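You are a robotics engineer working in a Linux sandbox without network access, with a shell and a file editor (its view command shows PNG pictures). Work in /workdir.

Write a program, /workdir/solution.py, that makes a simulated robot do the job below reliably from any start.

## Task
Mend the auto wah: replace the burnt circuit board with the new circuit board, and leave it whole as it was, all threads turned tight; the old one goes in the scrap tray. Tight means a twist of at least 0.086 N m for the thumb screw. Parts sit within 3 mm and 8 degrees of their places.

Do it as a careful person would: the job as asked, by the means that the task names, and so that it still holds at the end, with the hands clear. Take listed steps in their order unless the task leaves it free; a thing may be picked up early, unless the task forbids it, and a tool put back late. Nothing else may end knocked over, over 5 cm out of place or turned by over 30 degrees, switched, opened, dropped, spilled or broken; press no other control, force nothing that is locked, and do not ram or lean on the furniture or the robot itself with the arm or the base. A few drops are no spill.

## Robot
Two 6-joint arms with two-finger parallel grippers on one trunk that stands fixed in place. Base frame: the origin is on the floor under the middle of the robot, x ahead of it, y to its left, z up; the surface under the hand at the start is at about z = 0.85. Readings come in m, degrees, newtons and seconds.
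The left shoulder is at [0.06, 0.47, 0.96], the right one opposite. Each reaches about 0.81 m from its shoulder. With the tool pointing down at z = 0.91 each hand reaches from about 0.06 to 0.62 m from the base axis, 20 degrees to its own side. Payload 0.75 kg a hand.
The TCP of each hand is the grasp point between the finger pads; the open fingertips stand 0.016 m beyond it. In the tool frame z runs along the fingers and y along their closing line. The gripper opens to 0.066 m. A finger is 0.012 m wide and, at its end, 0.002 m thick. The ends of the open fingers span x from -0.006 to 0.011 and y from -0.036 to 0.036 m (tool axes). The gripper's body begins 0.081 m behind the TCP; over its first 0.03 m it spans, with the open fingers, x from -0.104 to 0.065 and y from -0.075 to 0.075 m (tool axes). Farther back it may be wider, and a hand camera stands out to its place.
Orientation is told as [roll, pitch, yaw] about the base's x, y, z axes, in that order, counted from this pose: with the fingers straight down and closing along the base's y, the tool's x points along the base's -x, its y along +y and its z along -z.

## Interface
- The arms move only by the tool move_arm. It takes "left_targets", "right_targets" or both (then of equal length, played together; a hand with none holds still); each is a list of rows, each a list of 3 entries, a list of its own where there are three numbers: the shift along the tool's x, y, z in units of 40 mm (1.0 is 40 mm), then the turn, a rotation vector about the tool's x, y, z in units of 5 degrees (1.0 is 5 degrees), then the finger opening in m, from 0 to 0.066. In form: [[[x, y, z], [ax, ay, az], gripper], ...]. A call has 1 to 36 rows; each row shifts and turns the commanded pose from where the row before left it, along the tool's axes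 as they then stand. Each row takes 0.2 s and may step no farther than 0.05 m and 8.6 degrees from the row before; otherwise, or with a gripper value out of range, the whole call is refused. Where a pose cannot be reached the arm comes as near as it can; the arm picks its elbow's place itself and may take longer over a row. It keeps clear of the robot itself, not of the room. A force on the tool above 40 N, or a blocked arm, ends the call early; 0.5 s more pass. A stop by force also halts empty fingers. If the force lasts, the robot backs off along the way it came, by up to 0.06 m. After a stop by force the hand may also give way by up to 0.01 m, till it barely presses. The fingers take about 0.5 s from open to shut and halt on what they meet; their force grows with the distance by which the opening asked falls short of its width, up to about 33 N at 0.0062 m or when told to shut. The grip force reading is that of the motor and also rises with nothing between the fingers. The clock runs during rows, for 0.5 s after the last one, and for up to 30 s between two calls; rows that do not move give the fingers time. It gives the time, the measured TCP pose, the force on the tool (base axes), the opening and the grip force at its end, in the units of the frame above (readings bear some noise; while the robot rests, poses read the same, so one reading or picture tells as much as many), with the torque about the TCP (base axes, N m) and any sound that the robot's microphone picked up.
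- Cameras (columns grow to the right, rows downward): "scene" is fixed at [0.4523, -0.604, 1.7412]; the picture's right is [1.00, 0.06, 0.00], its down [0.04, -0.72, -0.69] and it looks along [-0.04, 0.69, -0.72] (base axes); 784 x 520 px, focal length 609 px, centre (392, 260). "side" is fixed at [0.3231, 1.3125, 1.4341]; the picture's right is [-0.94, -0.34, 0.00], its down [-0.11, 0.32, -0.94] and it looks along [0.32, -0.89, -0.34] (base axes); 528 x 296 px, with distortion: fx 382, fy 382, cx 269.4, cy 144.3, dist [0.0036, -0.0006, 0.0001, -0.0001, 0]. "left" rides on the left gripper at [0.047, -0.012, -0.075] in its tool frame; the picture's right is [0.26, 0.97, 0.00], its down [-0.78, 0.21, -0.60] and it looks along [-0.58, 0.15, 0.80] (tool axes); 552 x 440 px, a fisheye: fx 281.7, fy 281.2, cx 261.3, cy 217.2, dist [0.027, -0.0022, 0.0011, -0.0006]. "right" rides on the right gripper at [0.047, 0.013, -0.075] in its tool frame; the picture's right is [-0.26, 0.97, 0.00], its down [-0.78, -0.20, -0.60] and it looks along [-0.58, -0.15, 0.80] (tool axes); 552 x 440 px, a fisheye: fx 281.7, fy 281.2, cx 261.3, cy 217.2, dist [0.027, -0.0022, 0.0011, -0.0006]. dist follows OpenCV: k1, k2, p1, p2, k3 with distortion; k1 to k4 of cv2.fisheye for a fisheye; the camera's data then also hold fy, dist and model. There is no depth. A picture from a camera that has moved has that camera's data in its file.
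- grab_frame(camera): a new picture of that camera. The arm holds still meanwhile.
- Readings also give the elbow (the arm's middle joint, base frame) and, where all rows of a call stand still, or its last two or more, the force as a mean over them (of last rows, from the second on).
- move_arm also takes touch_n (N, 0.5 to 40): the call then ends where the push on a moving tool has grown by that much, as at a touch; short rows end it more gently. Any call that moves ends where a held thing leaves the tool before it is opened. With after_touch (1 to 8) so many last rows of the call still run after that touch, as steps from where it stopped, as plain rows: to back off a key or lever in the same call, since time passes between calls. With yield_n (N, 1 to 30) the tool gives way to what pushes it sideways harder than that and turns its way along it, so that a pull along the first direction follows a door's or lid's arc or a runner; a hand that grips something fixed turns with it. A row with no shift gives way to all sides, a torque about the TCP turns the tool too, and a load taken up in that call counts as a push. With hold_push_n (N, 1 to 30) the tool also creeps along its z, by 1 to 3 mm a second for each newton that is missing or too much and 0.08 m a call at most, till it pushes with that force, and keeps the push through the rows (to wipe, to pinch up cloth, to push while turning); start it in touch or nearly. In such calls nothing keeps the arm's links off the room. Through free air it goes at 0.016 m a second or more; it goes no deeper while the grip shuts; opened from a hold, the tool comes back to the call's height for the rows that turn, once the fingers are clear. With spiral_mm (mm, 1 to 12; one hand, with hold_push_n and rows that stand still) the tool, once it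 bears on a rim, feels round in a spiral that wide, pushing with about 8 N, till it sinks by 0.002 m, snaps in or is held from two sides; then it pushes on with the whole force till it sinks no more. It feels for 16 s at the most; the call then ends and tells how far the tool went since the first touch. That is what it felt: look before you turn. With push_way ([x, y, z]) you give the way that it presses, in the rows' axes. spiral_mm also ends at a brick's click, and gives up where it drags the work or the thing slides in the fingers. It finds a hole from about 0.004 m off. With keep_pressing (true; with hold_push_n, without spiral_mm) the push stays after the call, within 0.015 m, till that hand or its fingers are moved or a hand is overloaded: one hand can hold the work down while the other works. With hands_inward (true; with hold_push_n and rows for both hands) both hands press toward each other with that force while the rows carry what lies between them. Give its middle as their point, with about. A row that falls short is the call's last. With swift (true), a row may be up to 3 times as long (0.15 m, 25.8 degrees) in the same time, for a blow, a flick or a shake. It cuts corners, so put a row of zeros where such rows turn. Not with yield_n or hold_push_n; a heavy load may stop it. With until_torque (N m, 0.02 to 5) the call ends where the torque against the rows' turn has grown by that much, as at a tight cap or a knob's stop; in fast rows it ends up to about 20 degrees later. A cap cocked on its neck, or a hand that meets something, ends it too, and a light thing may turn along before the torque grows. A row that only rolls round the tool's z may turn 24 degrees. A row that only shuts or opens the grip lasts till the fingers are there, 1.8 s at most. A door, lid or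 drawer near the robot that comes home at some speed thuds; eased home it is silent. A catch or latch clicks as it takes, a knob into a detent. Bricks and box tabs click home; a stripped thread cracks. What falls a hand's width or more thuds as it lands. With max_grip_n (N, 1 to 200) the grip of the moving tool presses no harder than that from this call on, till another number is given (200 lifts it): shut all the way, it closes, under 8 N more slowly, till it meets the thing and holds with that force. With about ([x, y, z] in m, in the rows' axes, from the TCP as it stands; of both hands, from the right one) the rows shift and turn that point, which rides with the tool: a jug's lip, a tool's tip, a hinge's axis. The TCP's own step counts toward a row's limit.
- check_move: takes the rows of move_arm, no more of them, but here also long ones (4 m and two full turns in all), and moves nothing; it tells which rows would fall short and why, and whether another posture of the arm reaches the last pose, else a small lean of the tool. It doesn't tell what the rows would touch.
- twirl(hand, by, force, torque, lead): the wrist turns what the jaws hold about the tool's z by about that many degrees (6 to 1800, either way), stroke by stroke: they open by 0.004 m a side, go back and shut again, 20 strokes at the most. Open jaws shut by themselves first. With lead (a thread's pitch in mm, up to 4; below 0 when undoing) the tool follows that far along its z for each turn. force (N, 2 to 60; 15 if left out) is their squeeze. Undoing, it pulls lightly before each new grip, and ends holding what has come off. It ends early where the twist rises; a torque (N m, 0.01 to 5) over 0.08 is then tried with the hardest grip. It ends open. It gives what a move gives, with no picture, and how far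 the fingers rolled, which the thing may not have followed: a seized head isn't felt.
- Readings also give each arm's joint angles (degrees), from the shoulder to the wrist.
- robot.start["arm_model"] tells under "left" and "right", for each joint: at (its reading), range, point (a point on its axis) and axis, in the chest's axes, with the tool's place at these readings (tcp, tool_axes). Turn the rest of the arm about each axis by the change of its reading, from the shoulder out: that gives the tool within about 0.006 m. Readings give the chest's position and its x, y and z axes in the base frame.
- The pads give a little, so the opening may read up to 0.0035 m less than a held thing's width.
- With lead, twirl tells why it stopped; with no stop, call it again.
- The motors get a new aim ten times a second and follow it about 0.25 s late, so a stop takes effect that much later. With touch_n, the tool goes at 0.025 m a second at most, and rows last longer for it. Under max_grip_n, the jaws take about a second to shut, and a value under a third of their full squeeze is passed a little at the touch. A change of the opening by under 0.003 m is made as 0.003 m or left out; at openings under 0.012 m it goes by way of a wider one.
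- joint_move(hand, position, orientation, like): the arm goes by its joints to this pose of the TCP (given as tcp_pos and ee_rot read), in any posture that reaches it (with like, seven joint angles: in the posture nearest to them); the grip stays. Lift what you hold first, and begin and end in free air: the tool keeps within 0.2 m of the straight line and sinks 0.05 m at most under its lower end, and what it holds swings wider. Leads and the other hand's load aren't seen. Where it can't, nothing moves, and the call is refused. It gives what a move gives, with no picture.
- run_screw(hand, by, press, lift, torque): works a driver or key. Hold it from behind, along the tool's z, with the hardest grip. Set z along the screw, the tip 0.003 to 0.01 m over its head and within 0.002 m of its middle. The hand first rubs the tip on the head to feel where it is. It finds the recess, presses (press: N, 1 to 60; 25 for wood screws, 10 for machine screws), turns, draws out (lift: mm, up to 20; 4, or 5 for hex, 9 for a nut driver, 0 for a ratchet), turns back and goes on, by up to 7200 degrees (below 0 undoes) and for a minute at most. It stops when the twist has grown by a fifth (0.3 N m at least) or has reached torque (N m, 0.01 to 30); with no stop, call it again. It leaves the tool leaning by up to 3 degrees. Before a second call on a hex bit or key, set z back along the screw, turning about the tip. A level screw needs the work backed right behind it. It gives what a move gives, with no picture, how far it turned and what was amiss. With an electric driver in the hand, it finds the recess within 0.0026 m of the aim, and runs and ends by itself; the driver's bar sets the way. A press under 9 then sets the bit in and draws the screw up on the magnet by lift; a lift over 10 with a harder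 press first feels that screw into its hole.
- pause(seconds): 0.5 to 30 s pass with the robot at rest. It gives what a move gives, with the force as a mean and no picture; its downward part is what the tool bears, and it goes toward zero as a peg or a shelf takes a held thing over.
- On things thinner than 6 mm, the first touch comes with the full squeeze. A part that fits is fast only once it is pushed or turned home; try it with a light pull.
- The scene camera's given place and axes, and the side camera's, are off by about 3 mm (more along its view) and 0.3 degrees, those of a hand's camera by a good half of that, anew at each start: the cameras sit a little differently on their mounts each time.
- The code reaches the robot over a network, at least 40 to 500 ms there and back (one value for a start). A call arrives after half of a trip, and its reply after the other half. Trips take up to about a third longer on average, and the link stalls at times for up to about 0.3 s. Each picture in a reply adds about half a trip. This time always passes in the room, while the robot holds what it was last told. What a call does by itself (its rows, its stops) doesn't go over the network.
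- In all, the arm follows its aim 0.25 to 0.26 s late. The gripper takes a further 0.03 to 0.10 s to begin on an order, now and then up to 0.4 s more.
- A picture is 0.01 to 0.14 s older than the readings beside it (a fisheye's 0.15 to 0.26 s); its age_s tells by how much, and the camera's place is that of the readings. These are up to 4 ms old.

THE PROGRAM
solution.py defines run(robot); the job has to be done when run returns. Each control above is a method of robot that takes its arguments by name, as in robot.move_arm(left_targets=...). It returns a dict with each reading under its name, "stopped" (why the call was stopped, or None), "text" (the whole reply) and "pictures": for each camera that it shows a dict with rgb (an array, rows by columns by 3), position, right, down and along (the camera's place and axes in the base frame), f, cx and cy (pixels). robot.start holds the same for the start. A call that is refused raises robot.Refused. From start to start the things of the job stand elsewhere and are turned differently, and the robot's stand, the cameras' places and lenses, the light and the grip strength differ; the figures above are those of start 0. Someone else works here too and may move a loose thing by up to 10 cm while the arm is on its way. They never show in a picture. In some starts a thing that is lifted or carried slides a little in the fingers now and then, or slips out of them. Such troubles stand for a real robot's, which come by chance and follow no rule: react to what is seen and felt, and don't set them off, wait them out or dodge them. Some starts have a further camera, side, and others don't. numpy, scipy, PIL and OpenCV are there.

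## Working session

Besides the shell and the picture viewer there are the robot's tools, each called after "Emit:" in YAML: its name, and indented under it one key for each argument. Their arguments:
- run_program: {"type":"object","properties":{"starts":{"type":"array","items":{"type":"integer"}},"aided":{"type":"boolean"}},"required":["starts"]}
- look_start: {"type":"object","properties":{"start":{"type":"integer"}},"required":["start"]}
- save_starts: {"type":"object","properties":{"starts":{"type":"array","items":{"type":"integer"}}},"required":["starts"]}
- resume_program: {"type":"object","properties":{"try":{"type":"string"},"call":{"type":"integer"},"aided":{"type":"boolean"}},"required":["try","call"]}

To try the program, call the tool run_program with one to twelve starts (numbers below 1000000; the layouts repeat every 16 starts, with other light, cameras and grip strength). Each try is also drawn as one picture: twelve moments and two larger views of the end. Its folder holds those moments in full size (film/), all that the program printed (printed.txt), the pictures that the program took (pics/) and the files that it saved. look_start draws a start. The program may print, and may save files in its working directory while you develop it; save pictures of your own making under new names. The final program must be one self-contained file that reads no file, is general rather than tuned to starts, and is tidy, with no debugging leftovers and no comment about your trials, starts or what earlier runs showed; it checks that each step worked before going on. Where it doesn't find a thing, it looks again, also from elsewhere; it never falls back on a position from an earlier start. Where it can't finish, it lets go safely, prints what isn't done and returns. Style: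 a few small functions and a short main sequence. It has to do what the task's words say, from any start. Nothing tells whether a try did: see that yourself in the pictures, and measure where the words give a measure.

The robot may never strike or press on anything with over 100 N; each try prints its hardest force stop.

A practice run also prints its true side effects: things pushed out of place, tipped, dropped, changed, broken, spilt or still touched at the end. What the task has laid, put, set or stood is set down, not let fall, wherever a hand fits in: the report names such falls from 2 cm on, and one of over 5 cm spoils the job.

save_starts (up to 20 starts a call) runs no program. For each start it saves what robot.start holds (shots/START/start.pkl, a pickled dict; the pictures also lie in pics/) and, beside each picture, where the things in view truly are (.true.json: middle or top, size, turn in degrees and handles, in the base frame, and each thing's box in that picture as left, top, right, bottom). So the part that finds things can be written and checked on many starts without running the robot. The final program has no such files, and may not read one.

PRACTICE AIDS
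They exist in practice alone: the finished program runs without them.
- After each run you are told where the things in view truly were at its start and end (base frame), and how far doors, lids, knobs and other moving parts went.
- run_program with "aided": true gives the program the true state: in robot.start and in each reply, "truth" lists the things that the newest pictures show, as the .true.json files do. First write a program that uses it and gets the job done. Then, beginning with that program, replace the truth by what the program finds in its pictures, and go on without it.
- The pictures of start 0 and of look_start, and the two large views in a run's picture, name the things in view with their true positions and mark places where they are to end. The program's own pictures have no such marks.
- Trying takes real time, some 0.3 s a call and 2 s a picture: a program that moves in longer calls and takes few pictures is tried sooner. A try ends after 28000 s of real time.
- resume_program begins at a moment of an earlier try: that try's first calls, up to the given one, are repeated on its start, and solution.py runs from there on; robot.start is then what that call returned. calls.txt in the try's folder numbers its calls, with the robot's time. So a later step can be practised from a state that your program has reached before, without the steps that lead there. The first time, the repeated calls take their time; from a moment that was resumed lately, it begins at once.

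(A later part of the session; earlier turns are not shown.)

View /workdir/dev/c.png

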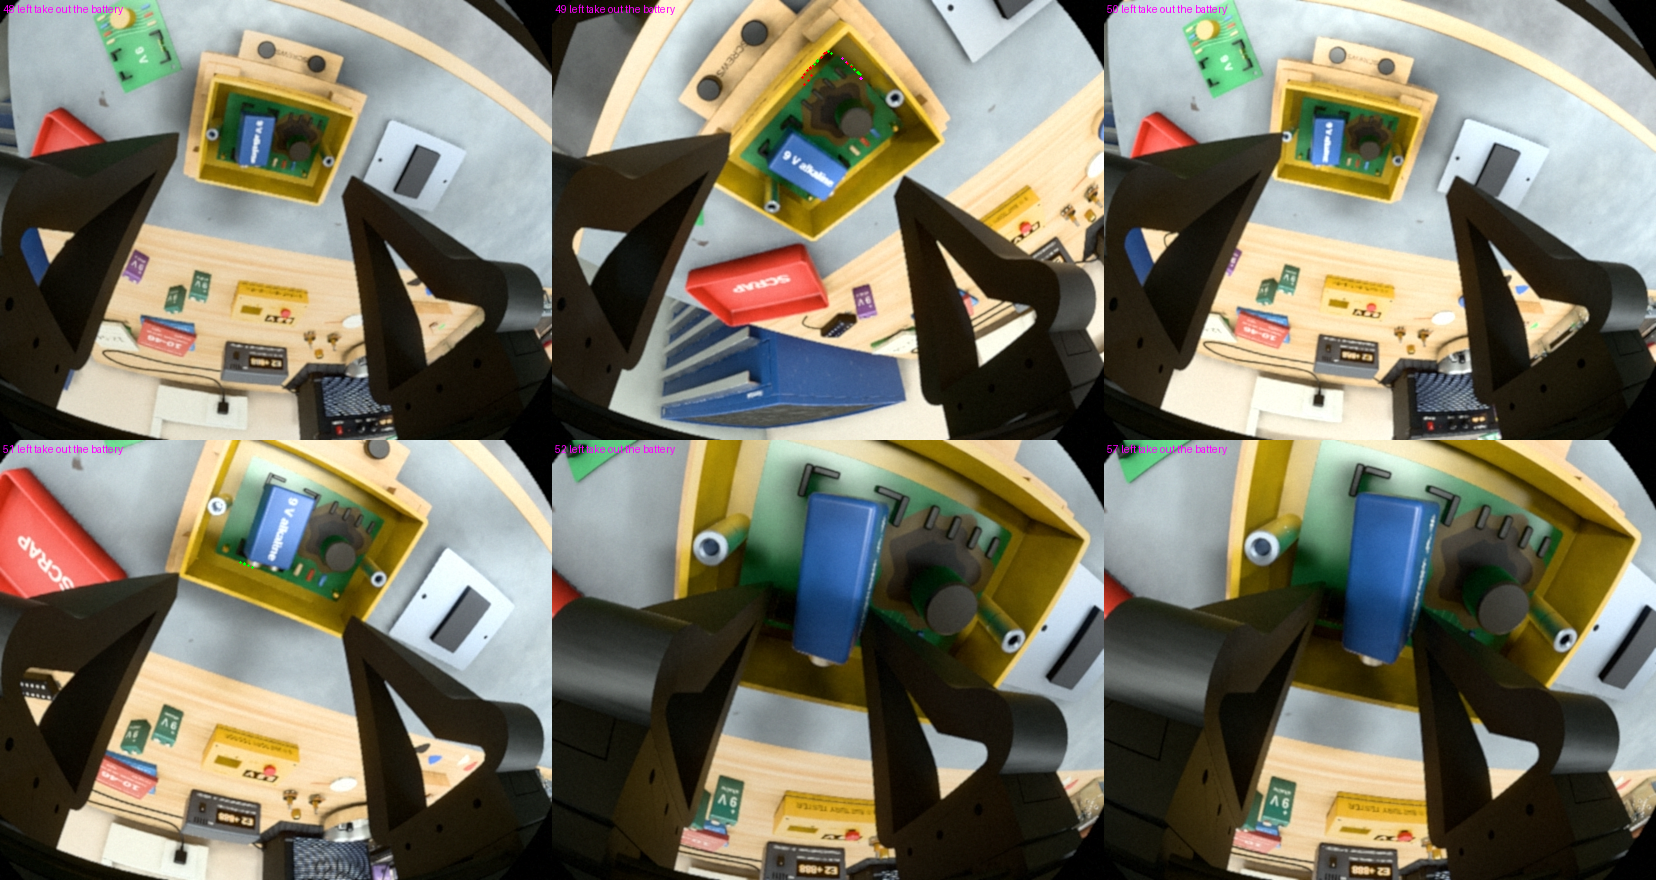

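```bash
cd /workdir; ls; wc -l src/*; cat src/a_core.py src/b_track.py
```

```text
__pycache__
dev
mk.sh
mkfinal.sh
pics
runs
shots
solution.py
src
src_old1
src_old2
src_old3
src_old4
src_old5
src_old6
start0
  250 src/a_core.py
  162 src/b_track.py
   87 src/c_things.py
  227 src/d_hand.py
  191 src/e_bench.py
  198 src/f_moves.py
   86 src/g_job.py
  103 src/z_dev.py
 1304 total
"""Replace the burnt circuit board of the auto wah."""
import cv2
import numpy as np
from scipy.spatial.transform import Rotation

MM = 0.001
DEG = np.pi / 180
TIP = 0.016                                  # fingertips beyond the TCP
WIDE = 0.066                                 # fingers fully open
POINT_DOWN = np.diag([-1.0, 1.0, -1.0])


class Trouble(Exception):
    """A step could not be done."""


# ---------------------------------------------------------------- poses (4 x 4 matrices)

def pose(place=(0, 0, 0), turn=np.eye(3)):
    matrix = np.eye(4)
    matrix[:3, :3], matrix[:3, 3] = turn, place
    return matrix


def spin(vector):
    return cv2.Rodrigues(np.asarray(vector, float))[0]


def flat(x, y, z, yaw=0.0):
    return pose((x, y, z), spin((0, 0, yaw)))


def yaw_of(frame):
    return np.arctan2(frame[1, 0], frame[0, 0])


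def wrap(angle):
    return (angle + np.pi) % (2 * np.pi) - np.pi


def unit(vectors):
    return vectors / (np.linalg.norm(vectors, axis=-1, keepdims=True) + 1e-12)


def carry(frame, points):
    return np.asarray(points) @ frame[:3, :3].T + frame[:3, 3]


def nudged(frame, step):
    """The frame shifted by step[:3] and turned about its own origin by step[3:], in outer axes."""
    return pose(frame[:3, 3] + step[:3], spin(step[3:]) @ frame[:3, :3])


def step_to(goal, frame):
    """The step that nudges frame onto goal."""
    turn = Rotation.from_matrix(goal[:3, :3] @ frame[:3, :3].T).as_rotvec()
    return np.r_[goal[:3, 3] - frame[:3, 3], turn]


def line(start, end, pace):
    """Poses on the straight way from start to end, a row apart."""
    step = step_to(end, start)
    count = int(max(norm(step[:3]) / pace, norm(step[3:]) / (8 * DEG))) + 1
    return [nudged(start, step * (k + 1) / count) for k in range(count)]


def raised(frame, height):
    return pose(frame[:3, 3] + (0, 0, height), frame[:3, :3])


inv = np.linalg.inv
norm = np.linalg.norm


# ---------------------------------------------------------------- cameras

class Picture:
    """One picture with its lens model."""

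    def __init__(self, data):
        self.rgb = cv2.GaussianBlur(data["rgb"].astype(np.float32), (0, 0), 0.7)
        self.focal = np.array([data["f"], data.get("fy", data["f"])])
        self.centre = np.array([data["cx"], data["cy"]])
        self.fisheye = data["dist"] if data.get("model") == "fisheye" else None
        u, _, v = np.linalg.svd(np.array([data["right"], data["down"], data["along"]]).T)
        self.frame = pose(data["position"], u @ v)
        self.hidden = np.zeros(self.rgb.shape[:2], bool)

    def pixels(self, points):
        """Pixels of points given in the camera's axes."""
        if self.fisheye is None:
            return self.centre + self.focal * points[..., :2] / np.maximum(points[..., 2:], 1e-3)
        radius = np.hypot(points[..., 0], points[..., 1]) + 1e-12
        angle = np.arctan2(radius, points[..., 2])
        bent = angle * np.polyval([*self.fisheye[::-1], 1], np.minimum(angle, 1.4) ** 2)
        return self.centre + self.focal * points[..., :2] * (bent / radius)[..., None]

    def shows(self, uv):
        height, width = self.hidden.shape
        inside = ((uv > 3) & (uv < (width - 4, height - 4))).all(-1)
        if self.fisheye is not None:
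            inside &= norm(uv - self.centre, axis=-1) < 1.04 * self.focal[0]
        at = np.clip(np.rint(uv), 0, (width - 1, height - 1)).astype(int)
        return inside & ~self.hidden[at[..., 1], at[..., 0]]

    def sample(self, uv):
        """Colours at a 2-D array of pixels."""
        uv = uv.astype(np.float32)
        return cv2.remap(self.rgb, uv[..., 0], uv[..., 1], cv2.INTER_LINEAR, borderMode=cv2.BORDER_REPLICATE)


# How much a colour looks like each kind of surface.
LIKENESS = {
    "dark": lambda c: -c.max(-1),
    "hole": lambda c: -c.mean(-1),
    "finger": lambda c: -np.minimum(c.max(-1), 150),
    "green": lambda c: 1.5 * (c[..., 1] - c[..., 0]),
    "yellow": lambda c: c[..., 0] - c[..., 2],
    "grey": lambda c: c[..., 2] - c[..., 0],
    "blue": lambda c: 2 * (c[..., 2] - c[..., 1]),
    "navy": lambda c: 2 * (c[..., 2] - c[..., 1]) - 0.3 * c[..., 0],
    "red": lambda c: c[..., 0] - c[..., 1],
}


def contrast(kind, inner, outer):
    """How clear an edge is. The kind "any" takes every change of colour, unless the inner side is the yellower."""
    if kind == "any":
        return norm(inner - outer, axis=-1) - np.maximum(contrast("yellow", inner, outer), 0)
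    return LIKENESS[kind](inner) - LIKENESS[kind](outer)


def find_edges(picture, kind, uv, normals, reach):
    """Offsets along the outward normals of the best edges, and their contrast."""
    along = np.arange(-reach - 1.5, reach + 1.6, 0.5)
    colours = picture.sample(uv[:, None] + along[:, None] * normals[:, None])
    along = along[2:-2]
    rise = contrast(kind, colours[:, :-4], colours[:, 4:])
    best = 1 + np.argmax((rise * np.exp(-0.35 * (along / reach) ** 2))[:, 1:-1], axis=1)
    before, peak, after = (rise[np.arange(len(uv)), best + k] for k in (-1, 0, 1))
    between = 0.5 * (before - after) / np.minimum(before - 2 * peak + after, -1e-6)
    return along[best] + 0.5 * np.clip(between, -1, 1), peak


def robust_fit(misses, x, scale, rounds=4):
    """Gauss-Newton on pixel misses with a Cauchy loss; x is in units of its own prior spread."""
    for _ in range(rounds):
        miss = misses(x)
        slope = np.array([(misses(x + 1e-3 * e) - miss) / 1e-3 for e in np.eye(len(x))]).T
        weight = 1 / (1 + (miss / scale) ** 2) / max(scale, 1.0) ** 2
        x = x - np.linalg.solve(slope.T @ (slope * weight[:, None]) + np.eye(len(x)), slope.T @ (weight * miss) + x)
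    return x


# ---------------------------------------------------------------- shapes

def box(x0, x1, y0, y1, z0, z1):
    return np.array([(x, y, z) for x in (x0, x1) for y in (y0, y1) for z in {z0, z1}]) * MM


def drum(x, y, z0, z1, radius, sides=28):
    angles = np.arange(sides) * 2 * np.pi / sides
    return np.array([(x + radius * np.cos(a), y + radius * np.sin(a), z) for a in angles for z in {z0, z1}]) * MM


def outline(body, eye, spacing=3 * MM, trim=2 * MM):
    """Points on the outline of a convex body seen from eye, and the outline's direction there."""
    rays = body - eye
    axis = unit(rays.mean(0))
    across = unit(np.cross(axis, (0.3, 0.9, 0.1)))
    seen = np.c_[rays @ across, rays @ np.cross(axis, across)] / np.maximum(rays @ axis, 1e-3)[:, None]
    ring = body[cv2.convexHull((seen * 1000).astype(np.float32), returnPoints=False).ravel()]
    points, ways = [], []
    for a, b in zip(ring, np.roll(ring, -1, 0)):
        length = norm(b - a)
        count = int((length - 2 * trim) / spacing) + 1
        parts = np.linspace(trim / length, 1 - trim / length, count) if count > 1 else [0.5]
        points += [a + (b - a) * part for part in parts]
        ways += [(b - a) / length] * len(parts)
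    return np.array(points), np.array(ways)


def behind(points, eye, solid):
    """Which points the bounding box of a solid hides from eye."""
    rays = points - eye + 1e-12
    ends = np.array([(solid.min(0) + 0.3 * MM - eye) / rays, (solid.max(0) - 0.3 * MM - eye) / rays])
    enter, leave = ends.min(0).max(1), ends.max(0).min(1)
    return (enter < leave) & (enter < 0.995) & (leave > 0)


def finger_rim(gap, side):
    """The corners of a finger's outline, in the tool frame."""
    corners = np.array([(15.8, 17.1, -20), (8.4, 1.7, 16), (8.4, 0.1, 16), (-1.2, 0.1, 16), (-17.8, 4.8, -30)]) * MM
    return (corners + (0, gap / 2, 0)) * (1, side, 1)


def finger_mask(picture, mount, gap):
    mask = np.zeros(picture.hidden.shape, np.uint8)
    roots = np.array([(22, 30, -50), (22, 6, -50), (-28, 7, -58), (-28, 30, -58)]) * MM
    for side in (-1, 1):
        blade, hub = ((part + (0, gap / 2, 0)) * (1, side, 1) for part in (roots, box(0, 25.5, 3, 32, -70, -36)))
        for body in (np.vstack([finger_rim(gap, side), blade]), hub):
            points = np.linspace(body[:, None], body[None], 7).reshape(-1, 3)
            uv = picture.pixels(carry(inv(mount), points))
            cv2.fillConvexPoly(mask, cv2.convexHull(np.rint(uv).astype(np.int32)), 1)
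    return cv2.dilate(mask, np.ones((9, 9), np.uint8)) > 0


def image_normals(picture, to_camera, points, ways):
    uv = picture.pixels(carry(to_camera, points))
    along = unit(picture.pixels(carry(to_camera, points + 0.1 * MM * ways)) - uv)
    return uv, np.c_[along[:, 1], -along[:, 0]]


def best_shift(picture, groups, span):
    """The shift in pixels that lays outline points, given as (kind, uv, normals), on the clearest edges."""
    steps = np.arange(-span, span + 1, 2.0)
    shifts = np.stack(np.meshgrid(steps, steps), -1).reshape(-1, 2)
    score = -2e-4 * norm(shifts, axis=1) ** 2
    for kind, uv, normals in groups:
        at = uv + shifts[:, None]
        rise = contrast(kind, picture.sample(at - 2.5 * normals), picture.sample(at + 2.5 * normals))
        score += (np.clip(rise / 60, -0.5, 1) * picture.shows(at)).sum(1) * (0.3 if kind == "any" else 1)
    return shifts[np.argmax(score)]


def calibrate_mount(picture, mount, gap):
    """The camera's true place on the hand, from the outline of the open fingers; and how well it fits."""
    points, ways = [], []
    for side in (-1, 1):
        rim = finger_rim(gap, side)
        for k, first, last, count in ((0, 0.25, 0.95, 12), (2, 0.15, 0.85, 8), (3, 0.04, 0.8, 14)):
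            points += list(rim[k] + np.linspace(first, last, count)[:, None] * (rim[k + 1] - rim[k]))
            ways += [-side * unit(rim[k + 1] - rim[k])] * count
    points, ways = np.array(points), np.array(ways)
    doubt = np.array([3 * MM] * 3 + [0.2 * DEG] * 3)
    x = np.zeros(6)
    uv, normals = image_normals(picture, inv(mount), points, ways)
    near_tip = points[:, 2] > 4 * MM
    shift = best_shift(picture, [("finger", uv[near_tip], normals[near_tip])], 24)
    for reach in (8, 5, 3, 2):
        uv, normals = image_normals(picture, inv(nudged(mount, x * doubt)), points, ways)
        offsets, strength = find_edges(picture, "finger", uv + shift, normals, reach)
        found, shift = uv + shift + offsets[:, None] * normals, 0

        def misses(x):
            at = picture.pixels(carry(inv(nudged(mount, x * doubt)), points))
            return ((at - found) * normals).sum(1) * (strength > 15)
        x = robust_fit(misses, x, max(0.6, reach / 4))
    return nudged(mount, x * doubt), np.mean((abs(misses(x)) < 1) & (strength > 15))


# ---------------------------------------------------------------- finding and tracking things by their outlines

def spread(xy, z, tilt, yaw):
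    """How unsure a pose is, from mm and degrees."""
    return np.array([xy * MM, xy * MM, z * MM, tilt * DEG, tilt * DEG, yaw * DEG])


FIXED = spread(0, 0, 0, 0)
SEEN = 0.6                                  # share of its outline by which a thing is recognised


class Thing:
    """A rigid thing: convex parts as (kind of surface, corners), the solids that hide others, and its pose."""

    def __init__(self, name, parts, solids, size, base=0.0, grip=None):
        self.name, self.parts, self.solids, self.grip = name, parts, solids, grip
        self.size = np.array(size) * MM     # of the room that it takes up
        self.base = base                    # height of its frame over what it lies on
        self.on, self.frame = None, None    # the thing or hand that carries it, if any, and its pose there
        self.passed = None                  # that pose as it was when the thing came there
        self.match = 0.0                    # share of its outline that the last picture confirmed
        self.enough = SEEN                  # and the share that counts as seen
        self.home = None                    # a seat where it is kept meanwhile, if not on the mat
        self.flanks = []                    # further parts, which show only while it sits in no other thing
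        self.twin = None                    # another thing that looks much like it
        self.turns_show = True              # its outline tells how it is turned
        self.reversible = True              # it looks the same when turned half round

    def world(self, trial=()):
        """Its pose in the base frame; trial may hold other poses for it and for its carriers."""
        frame = trial[self] if self in trial else self.frame
        return frame if self.on is None else self.on.world(trial) @ frame

    @property
    def seen(self):
        return self.match > self.enough

    def root(self):
        return self.on.root() if isinstance(self.on, Thing) else self

    def pass_to(self, carrier):
        self.on, self.frame = carrier, self.world() if carrier is None else inv(carrier.world()) @ self.world()
        self.passed = self.frame


def likely_poses(picture, camera, thing, near, span, count=4, grain=2 * MM, rim=50):
    """Level poses at near's height and within span of it where a top view shows the thing's outline best."""
    steps = np.arange(-int(span / grain) - rim, int(span / grain) + rim + 1) * grain
    grid = np.stack(np.meshgrid(steps, steps, [0.0], indexing="ij"), -1)[:, :, 0] + near[:3, 3]
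    inner = len(steps) - 2 * rim
    yaws = np.arange(48) * np.pi / 24
    scores = np.zeros((len(yaws), inner, inner), np.float32)
    for kind, body in thing.parts:
        if np.ptp(body[:, :2], axis=0).min() < 12 * MM:
            continue
        uv = picture.pixels(carry(inv(camera), grid + (0, 0, body[:, 2].max())))
        view, seen = picture.sample(uv), picture.shows(uv).astype(np.uint8)
        seen = cv2.erode(seen, np.ones((5, 5), np.uint8))
        rises = []
        for angle in yaws[::2]:
            dx, dy = 1.5 * np.cos(angle), 1.5 * np.sin(angle)
            sides = [cv2.warpAffine(view, np.array([[1, 0, k * dy], [0, 1, k * dx]]), seen.shape) for k in (1, -1)]
            rises.append((np.clip(contrast(kind, *sides) / 40, -0.5, 1) * seen * (0.4 if kind == "any" else 1)))
        points, ways = outline(body, np.array([0, 0, 9.0]), spacing=6 * MM)
        outward = np.arctan2(ways[:, 1], ways[:, 0]) + np.pi / 2
        for score, yaw in zip(scores, yaws):
            cells = np.rint(carry(flat(0, 0, 0, yaw), points)[:, :2] / grain).astype(int) + rim
            for (i, j), way in zip(cells, np.rint((outward + yaw) / yaws[2]).astype(int)):
                score += rises[way % len(rises)][i:i + inner, j:j + inner]
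    for _ in range(count):
        k, i, j = np.unravel_index(np.argmax(scores), scores.shape)
        yield flat(*grid[i + rim, j + rim], yaws[k])
        scores[np.arange(k - 4, k + 5) % len(yaws), max(i - 8, 0):i + 9, max(j - 8, 0):j + 9] = 0


def visible_outline(picture, camera, thing, frames):
    """Per part: kind, outline points in the thing's axes, their pixels and outward normals."""
    to_camera = inv(camera) @ frames[thing]
    eye = inv(to_camera)[:3, 3]
    for kind, body in thing.parts + ([] if isinstance(thing.on, Thing) else thing.flanks):
        if carry(to_camera, body)[:, 2].min() < 0.01:
            continue
        points, ways = outline(body, eye)
        uv, normals = image_normals(picture, to_camera, points, ways)
        seen = picture.shows(uv)
        for other, frame in frames.items():
            into = inv(frame) @ frames[thing]
            for solid in other.solids:
                if solid is not body:
                    seen &= ~behind(carry(into, points), carry(into, eye), solid)
        if seen.any():
            yield kind, points[seen], uv[seen], normals[seen]


def track(picture, holder, mount, spreads, others=(), search=0):
    """Fit the poses of the camera's holder and of things to a picture; spreads tell how unsure each is.

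    Each thing is first sought, with what it carries, within search pixels. Sets their match, returns the poses."""
    things = [thing for thing in spreads if thing is not holder]
    scale = np.concatenate([*spreads.values(), [0.4]])
    for k, thing in enumerate(spreads):
        scale[6 * k + 3:6 * k + 6] *= thing is holder or thing.turns_show
    free = scale > 0

    def state(x):
        steps = np.zeros(len(scale))
        steps[free] = x * scale[free]
        trial = {t: t.frame @ nudged(np.eye(4), steps[6 * k:6 * k + 6]) for k, t in enumerate(spreads)}
        return trial, holder.world(trial) @ mount, steps[-1]

    def misses(x):
        trial, camera, bloom = state(x)
        to_camera = {thing: inv(camera) @ thing.world(trial) for thing in things}
        parts = []
        for thing, points, found, normals, kind, clear in edges:
            miss = ((picture.pixels(carry(to_camera[thing], points)) - found) * normals).sum(1)
            parts.append((miss - bloom * (kind == "dark")) * clear)
        return np.concatenate([*parts, [0.0]])

    x = np.zeros(free.sum())
    for reach in (7, 5, 3, 2, 2):
        trial, camera, _ = state(x)
        frames = {thing: thing.world(trial) for thing in (*things, *others)}
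        groups = [(thing, *group) for thing in things for group in visible_outline(picture, camera, thing, frames)]
        shifts = {root: best_shift(picture, [(k, uv, n) for t, k, _, uv, n in groups if t.root() is root], search)
                  for root in {thing.root() for thing in things}}
        search, edges = 0, []
        for thing, kind, points, uv, normals in groups:
            uv = uv + shifts[thing.root()]
            offsets, strength = find_edges(picture, kind, uv, normals, min(reach, 4 if kind == "any" else 7))
            clear = strength > (12 if kind == "any" else 16)
            edges.append((thing, points, uv + offsets[:, None] * normals, normals, kind, clear))
        x = robust_fit(misses, x, max(0.6, reach / 4), rounds=3)
    close = np.split(abs(misses(x)) < 1, np.cumsum([len(edge[1]) for edge in edges]))
    for thing in things:
        own = [(c, *edge[4:]) for c, edge in zip(close, edges) if edge[0] is thing]
        sought = sum(clear.sum() + (~clear).sum() * (0.5 if kind == "any" else 1) for _, kind, clear in own)
        thing.match = sum((c & clear).sum() for c, _, clear in own) / max(sought, 10)
    debug_fit(picture, edges, close)  # DEV
    return state(x)[0]


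def search_for(picture, camera, thing, near, span, others, heights=(0,)):
    """Look for a thing round near, lying flat or askew at some heights; sets its pose if it is recognised."""
    holder = Thing("camera", [], [], ())
    holder.frame = pose(camera[:3, 3])
    before, thing.on, fits = (thing.on, thing.frame), None, [(0, near)]
    for height in heights:
        spreads = {holder: spread(0, 4, 1, 0), thing: spread(4, 8, 12, 5) if height else spread(4, 0, 0, 5)}
        for thing.frame in likely_poses(picture, camera, thing, raised(near, height), span):
            frame = track(picture, holder, pose(turn=camera[:3, :3]), spreads, others)[thing]
            if thing.twin not in others or norm(step_to(frame, thing.twin.world())[:3]) > 30 * MM:
                fits.append((thing.match, frame))
    debug_print("   search", thing.name, [(round(float(m), 2), f[:3, 3].round(3).tolist(), round(yaw_of(f) / DEG)) for m, f in fits[1:]])  # DEV
    good = 0.85 * max(match for match, _ in fits)
    thing.match, frame = next(fit for fit in fits if fit[0] >= good)
    if thing.reversible and frame[:2, 0] @ near[:2, 0] < 0:
        frame = frame @ flat(0, 0, 0, np.pi)
    thing.on, thing.frame = (None, frame) if thing.match > SEEN else before
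    return thing.match > SEEN
```

```bash
cd /workdir; cat src/c_things.py src/d_hand.py
```

```text
# ---------------------------------------------------------------- the things, in mm and in their own axes
# Seen from above, each has its long side along y; the case's and plate's origin is the middle of the rim.

TABLE = 0.85
RIM = TABLE + 58 * MM
MAT = np.array([(-120, -305), (160, 330)]) * MM             # corners of the work mat, from the cradle
BOARD_SEAT = flat(0, 0, -24 * MM)                           # in the case
BATTERY_SEAT = flat(0, -16 * MM, 1.6 * MM)                  # on a board
SCREW_SEATS = [flat(0, y * MM, 3 * MM) for y in (51, -51)]  # on the plate
THREAD = 4 * MM                                             # a screw that is undone rests this much higher
RACK_PLACE = flat(-75 * MM, 0, -41.5 * MM)                  # from the case
RACK_SEATS = [flat(0, y * MM, -1 * MM) for y in (22, -22)]
TRAY_FLOOR = 4 * MM


class Grip:
    """The ways to hold a thing: poses of the tool in its axes, each with a cost."""

    def __init__(self, width, opening, tips, yaws):
        self.width, self.opening = width * MM, opening * MM
        tools, costs = [], []
        for tip, tip_cost in tips.items():
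            for yaw, yaw_cost in yaws.items():
                for lean in np.array([0, 4, -4, 8, -8, 12, -12, 16, -17, 20, 25]) * DEG:
                    place = flat(*np.array(tip) * MM + (0, 0, 4 * MM * abs(np.sin(lean))), yaw * DEG)
                    tools.append(place @ pose(turn=spin((0, -lean, 0)) @ POINT_DOWN) @ pose((-2 * MM, 0, -TIP)))
                    costs.append(tip_cost + yaw_cost + (lean / (13 * DEG)) ** 2)
        self.tools, self.costs = np.array(tools), np.array(costs)


def make_case():
    walls = [box(*sorted((44 * k, 47 * k)), -59.5, 59.5, -50, 0) for k in (1, -1)]
    walls += [box(-47, 47, *sorted((56.6 * k, 59.5 * k)), -50, 0) for k in (1, -1)]
    parts = [("hole", box(-44, 44, -56.6, 56.6, 0, 0))] + [("grey", drum(0, y, 0, 0, 5, sides=16)) for y in (51, -51)]
    return Thing("case", parts, walls, (180, 170))


def make_plate():
    handle, sheet = box(-31.7, 31.7, -17.8, 17.8, 3, 11), box(-48, 48, -60.5, 60.5, -1, 3)
    grip = Grip(35.3, 50, {(0, 0, 5): 0, (-8, 0, 5): 0.1}, {0: 0, 180: 0.5})
    parts = [("dark", handle), ("any", box(-47, 47, -59.5, 59.5, 3, 3))]
    parts += [("hole", drum(0, y, 3, 3, 2.65, sides=12)) for y in (51, -51)]
    return Thing("back plate", parts, [handle, sheet], (94, 119), 3 * MM, grip)


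def make_screw():
    head = drum(0, 0, 1.3, 9.2, 7.8)
    screw = Thing("thumb screw", [("dark", head)], [head], (16, 16), 0, Grip(14.5, 26, {(0, 0, 3.5): 0}, {0: 0}))
    screw.enough, screw.turns_show = 0.3, False
    return screw


def make_rack():
    return Thing("screw rack", [("hole", drum(0, y, 0, 0, 2.4, sides=14)) for y in (22, -22)], [], ())


def make_lid():
    """The closed pedal as it looks from afar."""
    lid = make_plate()
    lid.name = "pedal"
    lid.parts[2:] = [("dark", carry(seat, make_screw().solids[0])) for seat in SCREW_SEATS]
    return lid


def make_board(name, knob_kind):
    sheet, knob = box(-33, 33, -45, 45, 0, 1.6), drum(0, 25.2, 1.6, 18, 9.15)
    bars = [box(*sorted((a * x, a * 27.3)), *sorted((b * y - 16, b * 16.3 - 16)), 1.6, 8.1)
            for a in (1, -1) for b in (1, -1) for x, y in ((17, 13.9), (24.9, 5.9))]
    parts = [("green", box(-33, 33, -45, 45, 1.6, 1.6)), (knob_kind, drum(0, 25.2, 18, 18, 9.15))]
    grip = Grip(18.4, 32, {(0, 25.2, 5.5): 0}, {90: 0, 75: 0.1, 105: 0.1, 60: 0.5, 120: 0.5})
    board = Thing(name, parts + [("dark", bar) for bar in bars], [sheet, knob, *bars], (66, 90), 0, grip)
    board.enough, board.reversible = 0.5, False
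    return board


def make_battery():
    top, body = box(-24.4, 20.1, -12.9, 12.9, 17, 17), box(-23.6, 20.1, -12.9, 12.9, 1, 17)
    grip = Grip(25.4, 35, {(0, 0, 5): 0}, {0: 0, 180: 0.5})
    battery = Thing("battery", [("blue", top)], [body], (56, 56), 0, grip)
    battery.flanks = [("navy", body)]
    return battery


def make_tray():
    return Thing("scrap tray", [("red", box(-57.5, 57.5, -75, 75, 0, 28))], [], (115, 150))


# ---------------------------------------------------------------- the hands

PLAY = np.array([0.20, 0.68, 0.40, 0.21, 0.19, 0.20]) * DEG     # how far each joint trails its aim
COARSE = np.array([0.3, 0, 0.4, 0, 0, 0]) * DEG                 # smaller turns of these are left to the wrist
FOCUS = pose((0, 0, 20 * MM))                                   # the point of the tool that is steered
WRIST = 0.2                                                     # behind the TCP
REACH = 0.598                                                   # from shoulder to wrist
ROLL = 165 * DEG                                                # of the last joint, either way
TRAVEL = RIM + 66 * MM                                          # TCP height at which a held thing clears all others
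TOUCH = 4.5 * MM                                                # a hand that trails by this much more is held up


def upright(place, yaw):
    return flat(*place, yaw) @ pose(turn=POINT_DOWN)


def heading(tool):
    _, _, z, w = Rotation.from_matrix(tool[:3, :3] @ POINT_DOWN).as_quat()
    return 2 * np.arctan2(z, w)


def azimuth(vectors):
    return np.arctan2(vectors[..., 1], vectors[..., 0])


class Hand:
    """One arm. It takes true poses; error is what its readings are off by, sag what they trail the aim by."""

    def __init__(self, robot, side):
        self.robot, self.side = robot, side
        self.model = robot.start["arm_model"][side]
        self.shoulder = np.add(self.model["point"][1], robot.start["chest position"])
        self.error, self.bias = np.zeros(6), np.zeros(6)
        self.anchor = self.error            # the error as last seen at the pedal
        self.note(robot.start)
        self.aim, self.opening = upright(nudged(self.read, self.sag(self.read))[:3, 3].round(4), 0), WIDE
        self.mount_fit = -1
        self.calibrate(Picture(robot.start["pictures"][side]))
        self.rest = upright(self.shoulder * (1, 0.9, 1) + (0.24, 0, 0.11), 0)

    def note(self, reply):
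        self.reply = reply
        turn = Rotation.from_euler("xyz", reply[self.side + "_ee_rot"], degrees=True).as_matrix()
        self.read = pose(reply[self.side + "_tcp_pos"], turn @ POINT_DOWN)
        self.gap = reply[self.side + "_finger_gap"]
        self.joints = np.array(reply[self.side + "_joint angles"]) * DEG

    def calibrate(self, picture):
        mount, fit = calibrate_mount(picture, inv(self.read) @ picture.frame, self.gap)
        debug_print("   mount", self.side, mount[:3, 3], fit)  # DEV
        if fit > self.mount_fit:
            self.mount, self.mount_fit = mount, fit

    @property
    def tool(self):
        return nudged(self.read, self.error)

    frame = tool

    def world(self, trial=()):
        return trial[self] if self in trial else self.tool

    def jacobian(self, offset=np.zeros(3)):
        frame, axes, points = np.eye(4), [], []
        for axis, point, at, angle in zip(self.model["axis"], self.model["point"], self.model["at"], self.joints):
            if any(axis):
                axes.append(frame[:3, :3] @ axis)
                points.append(carry(frame, point))
                frame = frame @ pose(point, spin(np.multiply(axis, angle - at * DEG))) @ pose(np.negative(point))
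        return np.c_[np.cross(axes, carry(frame, self.model["tcp"]) + offset - np.array(points)), axes].T

    def arm(self, tools):
        """From the shoulder to the wrist, for poses of the tool."""
        return tools[..., :3, 3] - self.error[:3] - WRIST * tools[..., :3, 2] @ spin(self.error[3:]) - self.shoulder

    def sag(self, tool):
        """The arm's weight bends it the more the farther it reaches; bias is the part that was learnt."""
        x, y, _ = tool[:3, 3] - self.shoulder
        return self.bias + (0, 0, 20 * MM * (x * x + y * y), 2.2 * DEG * y, -2.2 * DEG * x, 0)

    def rolled(self, tool):
        """The angle of the last joint for a pose of the tool."""
        return wrap(heading(tool) - self.error[5] - azimuth(self.arm(tool)))

    def strain(self, tools):
        """How awkward it is to work at these level poses and just over them; infinite where it can't be done."""
        arm = self.arm(tools)
        stretch = norm(arm + (0, 0, 35 * MM), axis=-1)
        roll = wrap(azimuth(tools[..., :3, 1]) - np.pi / 2 - self.error[5] - azimuth(arm))
        possible = (stretch < REACH) & (stretch > 0.34) & (abs(roll) < ROLL)
        return np.where(possible, 2 * np.maximum(1 - (REACH - stretch) / (30 * MM), 0) ** 2, np.inf)

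    def reachable(self, goal):
        """The goal, leant outward as far as the arm's length needs."""
        for _ in range(4):
            arm = self.arm(goal)
            lean = np.cross(goal[:3, 2], unit(arm)) * max(norm(arm) - REACH, 0) / WRIST
            goal = nudged(goal @ FOCUS, np.r_[0, 0, 0, lean]) @ inv(FOCUS)
        return goal

    def miss(self, goal):
        return step_to(goal @ FOCUS, self.tool @ FOCUS)

    def is_at(self, goal, margin):
        miss = self.miss(self.reachable(goal))
        return max(norm(miss[:2]), abs(miss[2]) / 3, norm(miss[3:]) * 0.08) < margin

    def send(self, aims, **options):
        """Move through these aims, which the robot keeps on a grid of 0.1 mm; a number sets the fingers."""
        for first in range(0, len(aims), 36):
            rows, last, opening = [], self.aim, self.opening
            for aim in aims[first:first + 36]:
                if np.isscalar(aim):
                    aim, opening = last, aim
                aim, axes = pose(aim[:3, 3].round(4), aim[:3, :3]), last[:3, :3]
                step, last = step_to(aim, last), aim
                rows.append([list(step[:3] @ axes / 0.04), list(step[3:] @ axes / (5 * DEG)), opening])
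            self.note(self.robot.move_arm(**{self.side + "_targets": rows}, **options))
            self.aim, self.opening = last, opening
            debug_reply(self, "send")  # DEV
            if self.reply["stopped"]:
                self.aim = pose(self.read[:3, 3].round(4), self.read[:3, :3])
                if "until_torque" not in options or "torque" not in self.reply["stopped"]:
                    raise Trouble(f"the {self.side} hand was stopped: {self.reply['stopped']}")
                return

    def shift(self, goal, pace=15 * MM):
        """Move straight to a pose, leading each joint by its play, and learn the bias from the outcome."""
        goal, before, slope = self.reachable(goal), self.read, self.jacobian()
        weighed = self.jacobian(self.tool[:3, 2] * FOCUS[2, 3]) / spread(0.2, 0.6, 1, 0.2)[:, None]
        wanted = self.miss(goal) / spread(0.2, 0.6, 1, 0.2)
        used = abs(np.linalg.solve(weighed, wanted)) >= COARSE
        turns = np.linalg.lstsq(weighed * used, wanted, rcond=None)[0]
        lead = PLAY * np.sign(turns) * (abs(turns) > 0.06 * DEG)
        step = step_to(goal, self.tool) if used.all() or max(abs(turns)) > 5 * DEG else slope @ turns
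        self.send(line(self.aim, nudged(before, step + slope @ lead + self.sag(goal)), pace))
        limit = spread(4, 6, 1.2, 1.2)
        short = (step - step_to(self.read, before)).clip(-limit, limit)
        self.bias = (self.bias + short * (0.25 + 0.5 * abs(short) / limit)).clip(-1.5 * limit, 1.5 * limit)
        debug_miss(self, goal, before, turns, slope, False)  # DEV

    def settle(self, goal, margin=2 * MM):
        for _ in range(3):
            if not self.is_at(goal, margin):
                self.shift(goal)

    def glide(self, goal, slack=18 * MM):
        """Sink to a pose by small shifts, since joints that keep turning one way have no play.

        Tells whether the hand got there without falling behind its aim by more than slack."""
        limit = self.read[2, 3] - self.aim[2, 3] + slack
        trace = []  # DEV
        while (miss := self.miss(goal))[2] < -0.8 * MM and self.read[2, 3] - self.aim[2, 3] < limit:
            trace.append((miss, self.read[2, 3] - self.aim[2, 3] - limit + slack))  # DEV
            aside = miss[:2] / max(norm(miss[:2]) / MM, 1) * (norm(miss[:2]) > 0.3 * MM)
            turn = np.clip(miss[5], -0.4 * DEG, 0.4 * DEG) * (abs(miss[5]) > 0.3 * DEG)
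            self.send([nudged(self.aim, np.r_[aside, max(miss[2], -slack / 2, -3 * MM), 0, 0, turn])])
            limit += max(aside @ unit(self.arm(goal)[:2]), 0) / 2   # reaching out lifts a shoulder that sticks
        debug_glide(self, trace + [(miss, self.read[2, 3] - self.aim[2, 3] - limit + slack)], slack)  # DEV
        return miss[2] >= -0.8 * MM

    def touch_down(self):
        self.glide(raised(self.tool, -20 * MM), 1.2 * TOUCH)

    def rise(self):
        """Straight up out of the work, then on to the travel height."""
        for height in (25 * MM, 1):
            room = TRAVEL - self.tool[2, 3]
            if room > 4 * MM:
                self.shift(raised(self.tool, min(height, room)), 8 * MM)

    def fly(self, goal):
        """Go to a pose over the goal at travel height or above, by a way that the wrist's roll allows."""
        self.rise()
        goal = self.reachable(raised(goal, max(TRAVEL - goal[2, 3], 0)))
        ends = []
        for tool in (nudged(self.aim, self.error - self.sag(self.aim)), goal):
            yaw = azimuth(self.arm(tool)) + self.rolled(tool) + self.error[5]
            tilt = Rotation.from_matrix(spin((0, 0, -yaw)) @ tool[:3, :3] @ POINT_DOWN).as_rotvec()
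            ends.append(np.r_[carry(tool, (0, 0, -WRIST))[:2], tool[2, 3], yaw, tilt])
        way = ends[1] - ends[0]
        count = int(max(norm(way[:3]) / (25 * MM), (abs(way[3]) + norm(way[4:])) / (7 * DEG))) + 2
        aims = [self.aim]
        for x, y, z, yaw, *tilt in np.linspace(*ends, count + 1)[1:]:
            turn = spin((0, 0, yaw)) @ spin(tilt) @ POINT_DOWN
            tool = self.reachable(pose((x + WRIST * turn[0, 2], y + WRIST * turn[1, 2], z), turn))
            aims += line(aims[-1], nudged(tool, self.sag(tool) - self.error), 45 * MM)
        self.send(aims[1:])

    def park(self):
        if not self.is_at(self.rest, 20 * MM):
            self.fly(self.rest)

    def grip(self, thing):
        self.send([0, 0])
        debug_reply(self, "gripped")  # DEV
        if abs(self.gap - thing.grip.width) > 2 * MM:
            raise Trouble(f"the grip on the {thing.name} failed")

    def release(self, opening):
        """Take the load off the joints and open the fingers."""
        self.send(line(self.aim, nudged(self.read, self.sag(self.read)), 10 * MM) + [opening, opening])

    def rolls(self, aim, angle, pace=23 * DEG):
        """Aims that turn the last joint to an angle."""
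        turn = self.rolled(self.tool) - angle
        count = int(abs(turn) / pace) + 1
        return [aim @ flat(0, 0, 0, turn * (k + 1) / count) for k in range(count)]

    def wind(self, angle):
        """Hop up, turn the last joint to an angle there, and begin to sink again."""
        hop = line(self.aim, raised(self.aim, 18 * MM), 10 * MM)
        turns = self.rolls(hop[-1], angle)
        self.send(hop + turns + [raised(turns[-1], -8 * MM)])

    def wait(self):
        self.note(self.robot.pause(seconds=0.5))

    def picture(self):
        self.wait()
        picture = Picture(self.robot.grab_frame(camera=self.side)["pictures"][self.side])
        if self.mount_fit < 0.85 and self.gap > WIDE - MM:
            self.calibrate(picture)
        picture.hidden = finger_mask(picture, self.mount, self.gap)
        return picture
```

```bash
cd /workdir; cat src/e_bench.py
```

```text
# ---------------------------------------------------------------- what is where

LYING = spread(15, 0, 0, 10)
SEATED = spread(0.7, 0, 0, 0.7)
HELD = spread(1, 1, 1.5, 2)
UNSURE = spread(3, 3, 4, 4)
THREADED = spread(0.1, 2, 0, 0)
IN_HOLE = spread(0.5, 3, 0, 0)
FIRST_GUESSES = [(0, 0, z * MM, x * DEG, y * DEG, 0) for z in (0, 4, -4) for x in (0, 4, -4) for y in (0, 4, -4)]
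PERCHES = np.array([0, 12, 35, 58]) * MM    # heights over the table at which a fallen thing may rest


class Seat:
    """The poses that a thing may take on another, and the heights over them at which it can get caught."""

    def __init__(self, on, frames, gates, leeway=2.0, slide=0.0, doubt=UNSURE):
        self.on, self.frames, self.gates, self.leeway = on, np.array(frames), np.array(gates) * MM, leeway * MM
        self.doubt = doubt                  # how unsure a thing's pose is when it has been let go there
        self.slide = slide * MM             # how far a thing may slide home by itself, if the fingers can't follow

    def fits(self, thing, slide=0.0):
        steps = np.array([step_to(thing.world(), frame) for frame in self.on.world() @ self.frames])
        return (abs(steps) < self.leeway * np.array([1, 1, 0.8, 26, 26, 30]) + (0, 0, slide, 0, 0, 0)).all(1).any()

    def holds(self, thing):
        return thing.on is self.on and self.fits(thing)


class Bench:
    """The hands and the things, as far as they are known."""

    def __init__(self, robot):
        self.robot = robot
        self.hands = [Hand(robot, "left"), Hand(robot, "right")]
        self.case, self.plate, self.tray, self.battery = make_case(), make_plate(), make_tray(), make_battery()
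        self.old, self.new = make_board("burnt board", "any"), make_board("new board", "yellow")
        self.old.twin, self.new.twin = self.new, self.old
        self.screws = [make_screw(), make_screw()]
        self.screws[0].twin, self.screws[1].twin = self.screws[::-1]
        self.rack = make_rack()
        self.things = [self.case, self.plate, self.tray, self.battery, self.old, self.new, *self.screws, self.rack]
        self.rack.on, self.rack.frame = self.case, RACK_PLACE
        self.plate.on, self.plate.frame = self.case, np.eye(4)
        for screw, seat, hole in zip(self.screws, SCREW_SEATS, RACK_SEATS):
            screw.on, screw.frame, screw.home = self.plate, seat, Seat(self.rack, [hole], [13], leeway=4, slide=4)

    def known(self):
        return [thing for thing in self.things if thing.frame is not None and thing.root().frame is not None]

    def load(self, hand):
        return next((thing for thing in self.things if thing.on is hand), None)

    def context(self, thing):
        """What to look at in order to place a thing, and how unsure each is."""
        if thing is self.case and self.plate.on is not None:
            return {self.plate: FIXED} if self.plate.on is thing else {}
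        if thing is self.rack:
            return {thing: spread(1.5, 0, 0, 1), **self.context(self.case)}
        if thing in self.screws and thing.on is self.plate:
            return {thing: THREADED, self.plate: FIXED}
        if thing.on is None or thing is self.plate:
            return {thing: FIXED}
        return {thing: SEATED, **self.context(thing.on)}

    def check_load(self, hand, picture):
        """Fit the pose of what the hand holds; it may have slid or swung in the fingers."""
        thing, fits = self.load(hand), []
        held, as_before = thing.frame, np.clip(0.95 * thing.match, thing.enough, 0.8)
        swings = (0, 10, -10, 20, -20, 30, -30) if thing.turns_show else (0,)
        for swing, doubt, search in ((0, HELD, 0), *((swing, UNSURE, 24) for swing in swings)):
            thing.frame = FOCUS @ pose(turn=spin((0, swing * DEG, 0))) @ inv(FOCUS) @ thing.passed
            frame = track(picture, hand, hand.mount, {hand: FIXED, thing: doubt}, self.known(), search)[thing]
            fits.append((thing.match, frame))
            if thing.match > as_before:
                break
        good = 0.95 * max(match for match, _ in fits)
        thing.match, frame = next(fit for fit in fits if fit[0] >= good)
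        thing.frame = frame if thing.seen else held
        if (abs(step_to(thing.frame, thing.passed)) > 2 * HELD).any():
            thing.passed = thing.frame
        debug_print("   load", _show(thing), [round(float(m), 2) for m, _ in fits])  # DEV

    def look(self, hand, spreads, search=0):
        """Correct the poses of the hand, its load and the things by a picture; tells whether the first was seen."""
        picture = hand.picture()
        debug_shot(hand, picture, spreads, search)  # DEV
        if self.load(hand):
            self.check_load(hand, picture)
        if not spreads:
            return True

        def fit(error, doubt):
            hand.error = error
            poses = track(picture, hand, hand.mount, {hand: doubt, **spreads}, self.known(), search)
            return next(iter(spreads)).match, step_to(poses[hand], hand.read), poses

        if not hand.anchor.any():           # a hand's first look: its readings may be off by much
            _, hand.error, _ = max((fit(guess, UNSURE) for guess in FIRST_GUESSES), key=lambda found: found[0])
        _, error, poses = fit(hand.error, spread(3, 2, 0.5, 2) if search else spread(1.5, 1.5, 0.25, 0.5))
        for thing in [thing for thing in spreads if thing.seen]:
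            hand.error = error
            if thing.root() is self.case or not hand.anchor.any():
                hand.anchor = hand.error
            while thing:
                thing.frame, thing = poses.get(thing, thing.frame), thing.on
        debug_look(hand, spreads)  # DEV
        return next(iter(spreads)).seen

    def use(self, hand):
        for other in self.hands:
            if other is not hand:
                other.park()

    def views(self, near, hand):
        """Pictures of a place with their cameras' poses: the scene camera's first, unless a hand is there already."""
        offsets = [(0, 0), (-0.06, 0.08), (-0.06, -0.08), (0.04, 0.16), (0.04, -0.16)]
        for offset in offsets + [None] if hand else [None] + offsets:
            if offset is None:
                picture = Picture(self.robot.grab_frame(camera="scene")["pictures"]["scene"])
                yield picture, picture.frame
            else:
                view = upright((*near[:2, 3] + offset - (0.04, 0), TABLE + 0.2), 0)
                eye = min(self.hands, key=lambda h: norm(h.arm(view)) - 0.1 * (h is hand))
                self.use(eye)
                eye.opening = WIDE
                eye.fly(view)
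                picture = eye.picture()
                debug_shot(eye, picture, {}, 0)  # DEV
                yield picture, eye.tool @ eye.mount

    def find(self, thing, near, span, hand=None):
        """Search for a thing round a place, from one view after another."""
        others = [other for other in self.known() if other is not thing and other.root() is not thing]
        face = make_lid() if thing is self.case is self.plate.on else thing
        near = flat(*near[:2, 3], RIM if thing is self.case else TABLE + thing.base, yaw_of(near))
        for picture, camera in self.views(near, hand):
            heights = PERCHES if hand and thing.grip and picture.fisheye is not None else (0,)
            if search_for(picture, camera, face, near, span, others, heights):
                thing.on, thing.frame = None, face.frame
                return
        raise Trouble(f"the {face.name} was not found")

    def free_spots(self, thing):
        """Poses on the mat where the thing has room, and a cost for each."""
        centre = self.case.world()[:3, 3]
        xs, ys = (centre[k] + np.arange(*MAT[:, k], 15 * MM) for k in (0, 1))
        spots = np.array([flat(0, 0, TABLE + thing.base, yaw * DEG) for yaw in range(0, 360, 30)])
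        spots = np.repeat(spots[None], len(xs) * len(ys), 0)
        spots[..., :2, 3] = np.stack(np.meshgrid(xs, ys), -1).reshape(-1, 1, 2)
        spots = spots.reshape(-1, 4, 4)
        grid = np.stack(np.meshgrid(*np.linspace(-thing.size / 2, thing.size / 2, 4).T, [0], [1]), -1).reshape(-1, 4)
        points = (spots @ grid.T).transpose(0, 2, 1)[..., :3]
        inside = np.minimum(points[..., :2] - centre[:2] - MAT[0], centre[:2] + MAT[1] - points[..., :2])
        room = inside.min((1, 2)) + 0.01
        for other in self.known():
            if other.on is None and other is not thing:
                outside = abs(carry(inv(other.frame), points)[..., :2]) - other.size / 2
                room = np.minimum(room, outside.max(2).min(1))
        costs = 2 * norm(spots[:, :2, 3] - centre[:2], axis=1) + 20 * np.maximum(0.03 - room, 0)
        costs += 0.1 * abs(wrap(azimuth(spots[:, :3, 0]) - yaw_of(thing.world())))
        return spots[room > 0.01], costs[room > 0.01]

    def place_for(self, hand, thing):
        """The best seat, if any, and pose at which to set aside what the hand holds."""
        if thing.home:
            return thing.home, thing.home.frames[0]
        spots, costs = self.free_spots(thing)
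        return None, spots[np.argmin(costs + np.minimum(hand.strain(spots @ inv(thing.frame)), 9))]

    def plan(self, thing, seat):
        """The hand, its grip, and the goal: on the seat, or on the mat if there is none or no hand gets there."""
        def strains(frames):
            return np.array([hand.strain(frames[:, None] @ thing.grip.tools) for hand in self.hands])

        spots, costs = self.free_spots(thing)
        goals, ends = [(None, spot) for spot in spots], strains(spots)
        if seat:
            finals = strains(seat.on.world() @ seat.frames)
            onward = (ends + thing.grip.costs + finals.min(1, keepdims=True)).min((0, 2))
            costs = costs + np.minimum(onward, 9) + (np.inf if thing.home else 2)
            if thing.home or norm(step_to(thing.world(), seat.on.world())[:2]) > 0.09:
                goals += [(seat, frame) for frame in seat.frames]
                ends, costs = np.hstack([ends, finals]), np.r_[costs, np.zeros(len(seat.frames))]
        total = strains(thing.world()[None]) + thing.grip.costs + ends + costs[:, None]
        hand, goal, grip = np.unravel_index(np.argmin(total), total.shape)
        if np.isinf(total.min()):
            raise Trouble(f"no hand can move the {thing.name}")
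        debug_plan(self, thing, hand, grip, goals[goal], total.min())  # DEV
        return self.hands[hand], thing.grip.tools[grip], *goals[goal]
```

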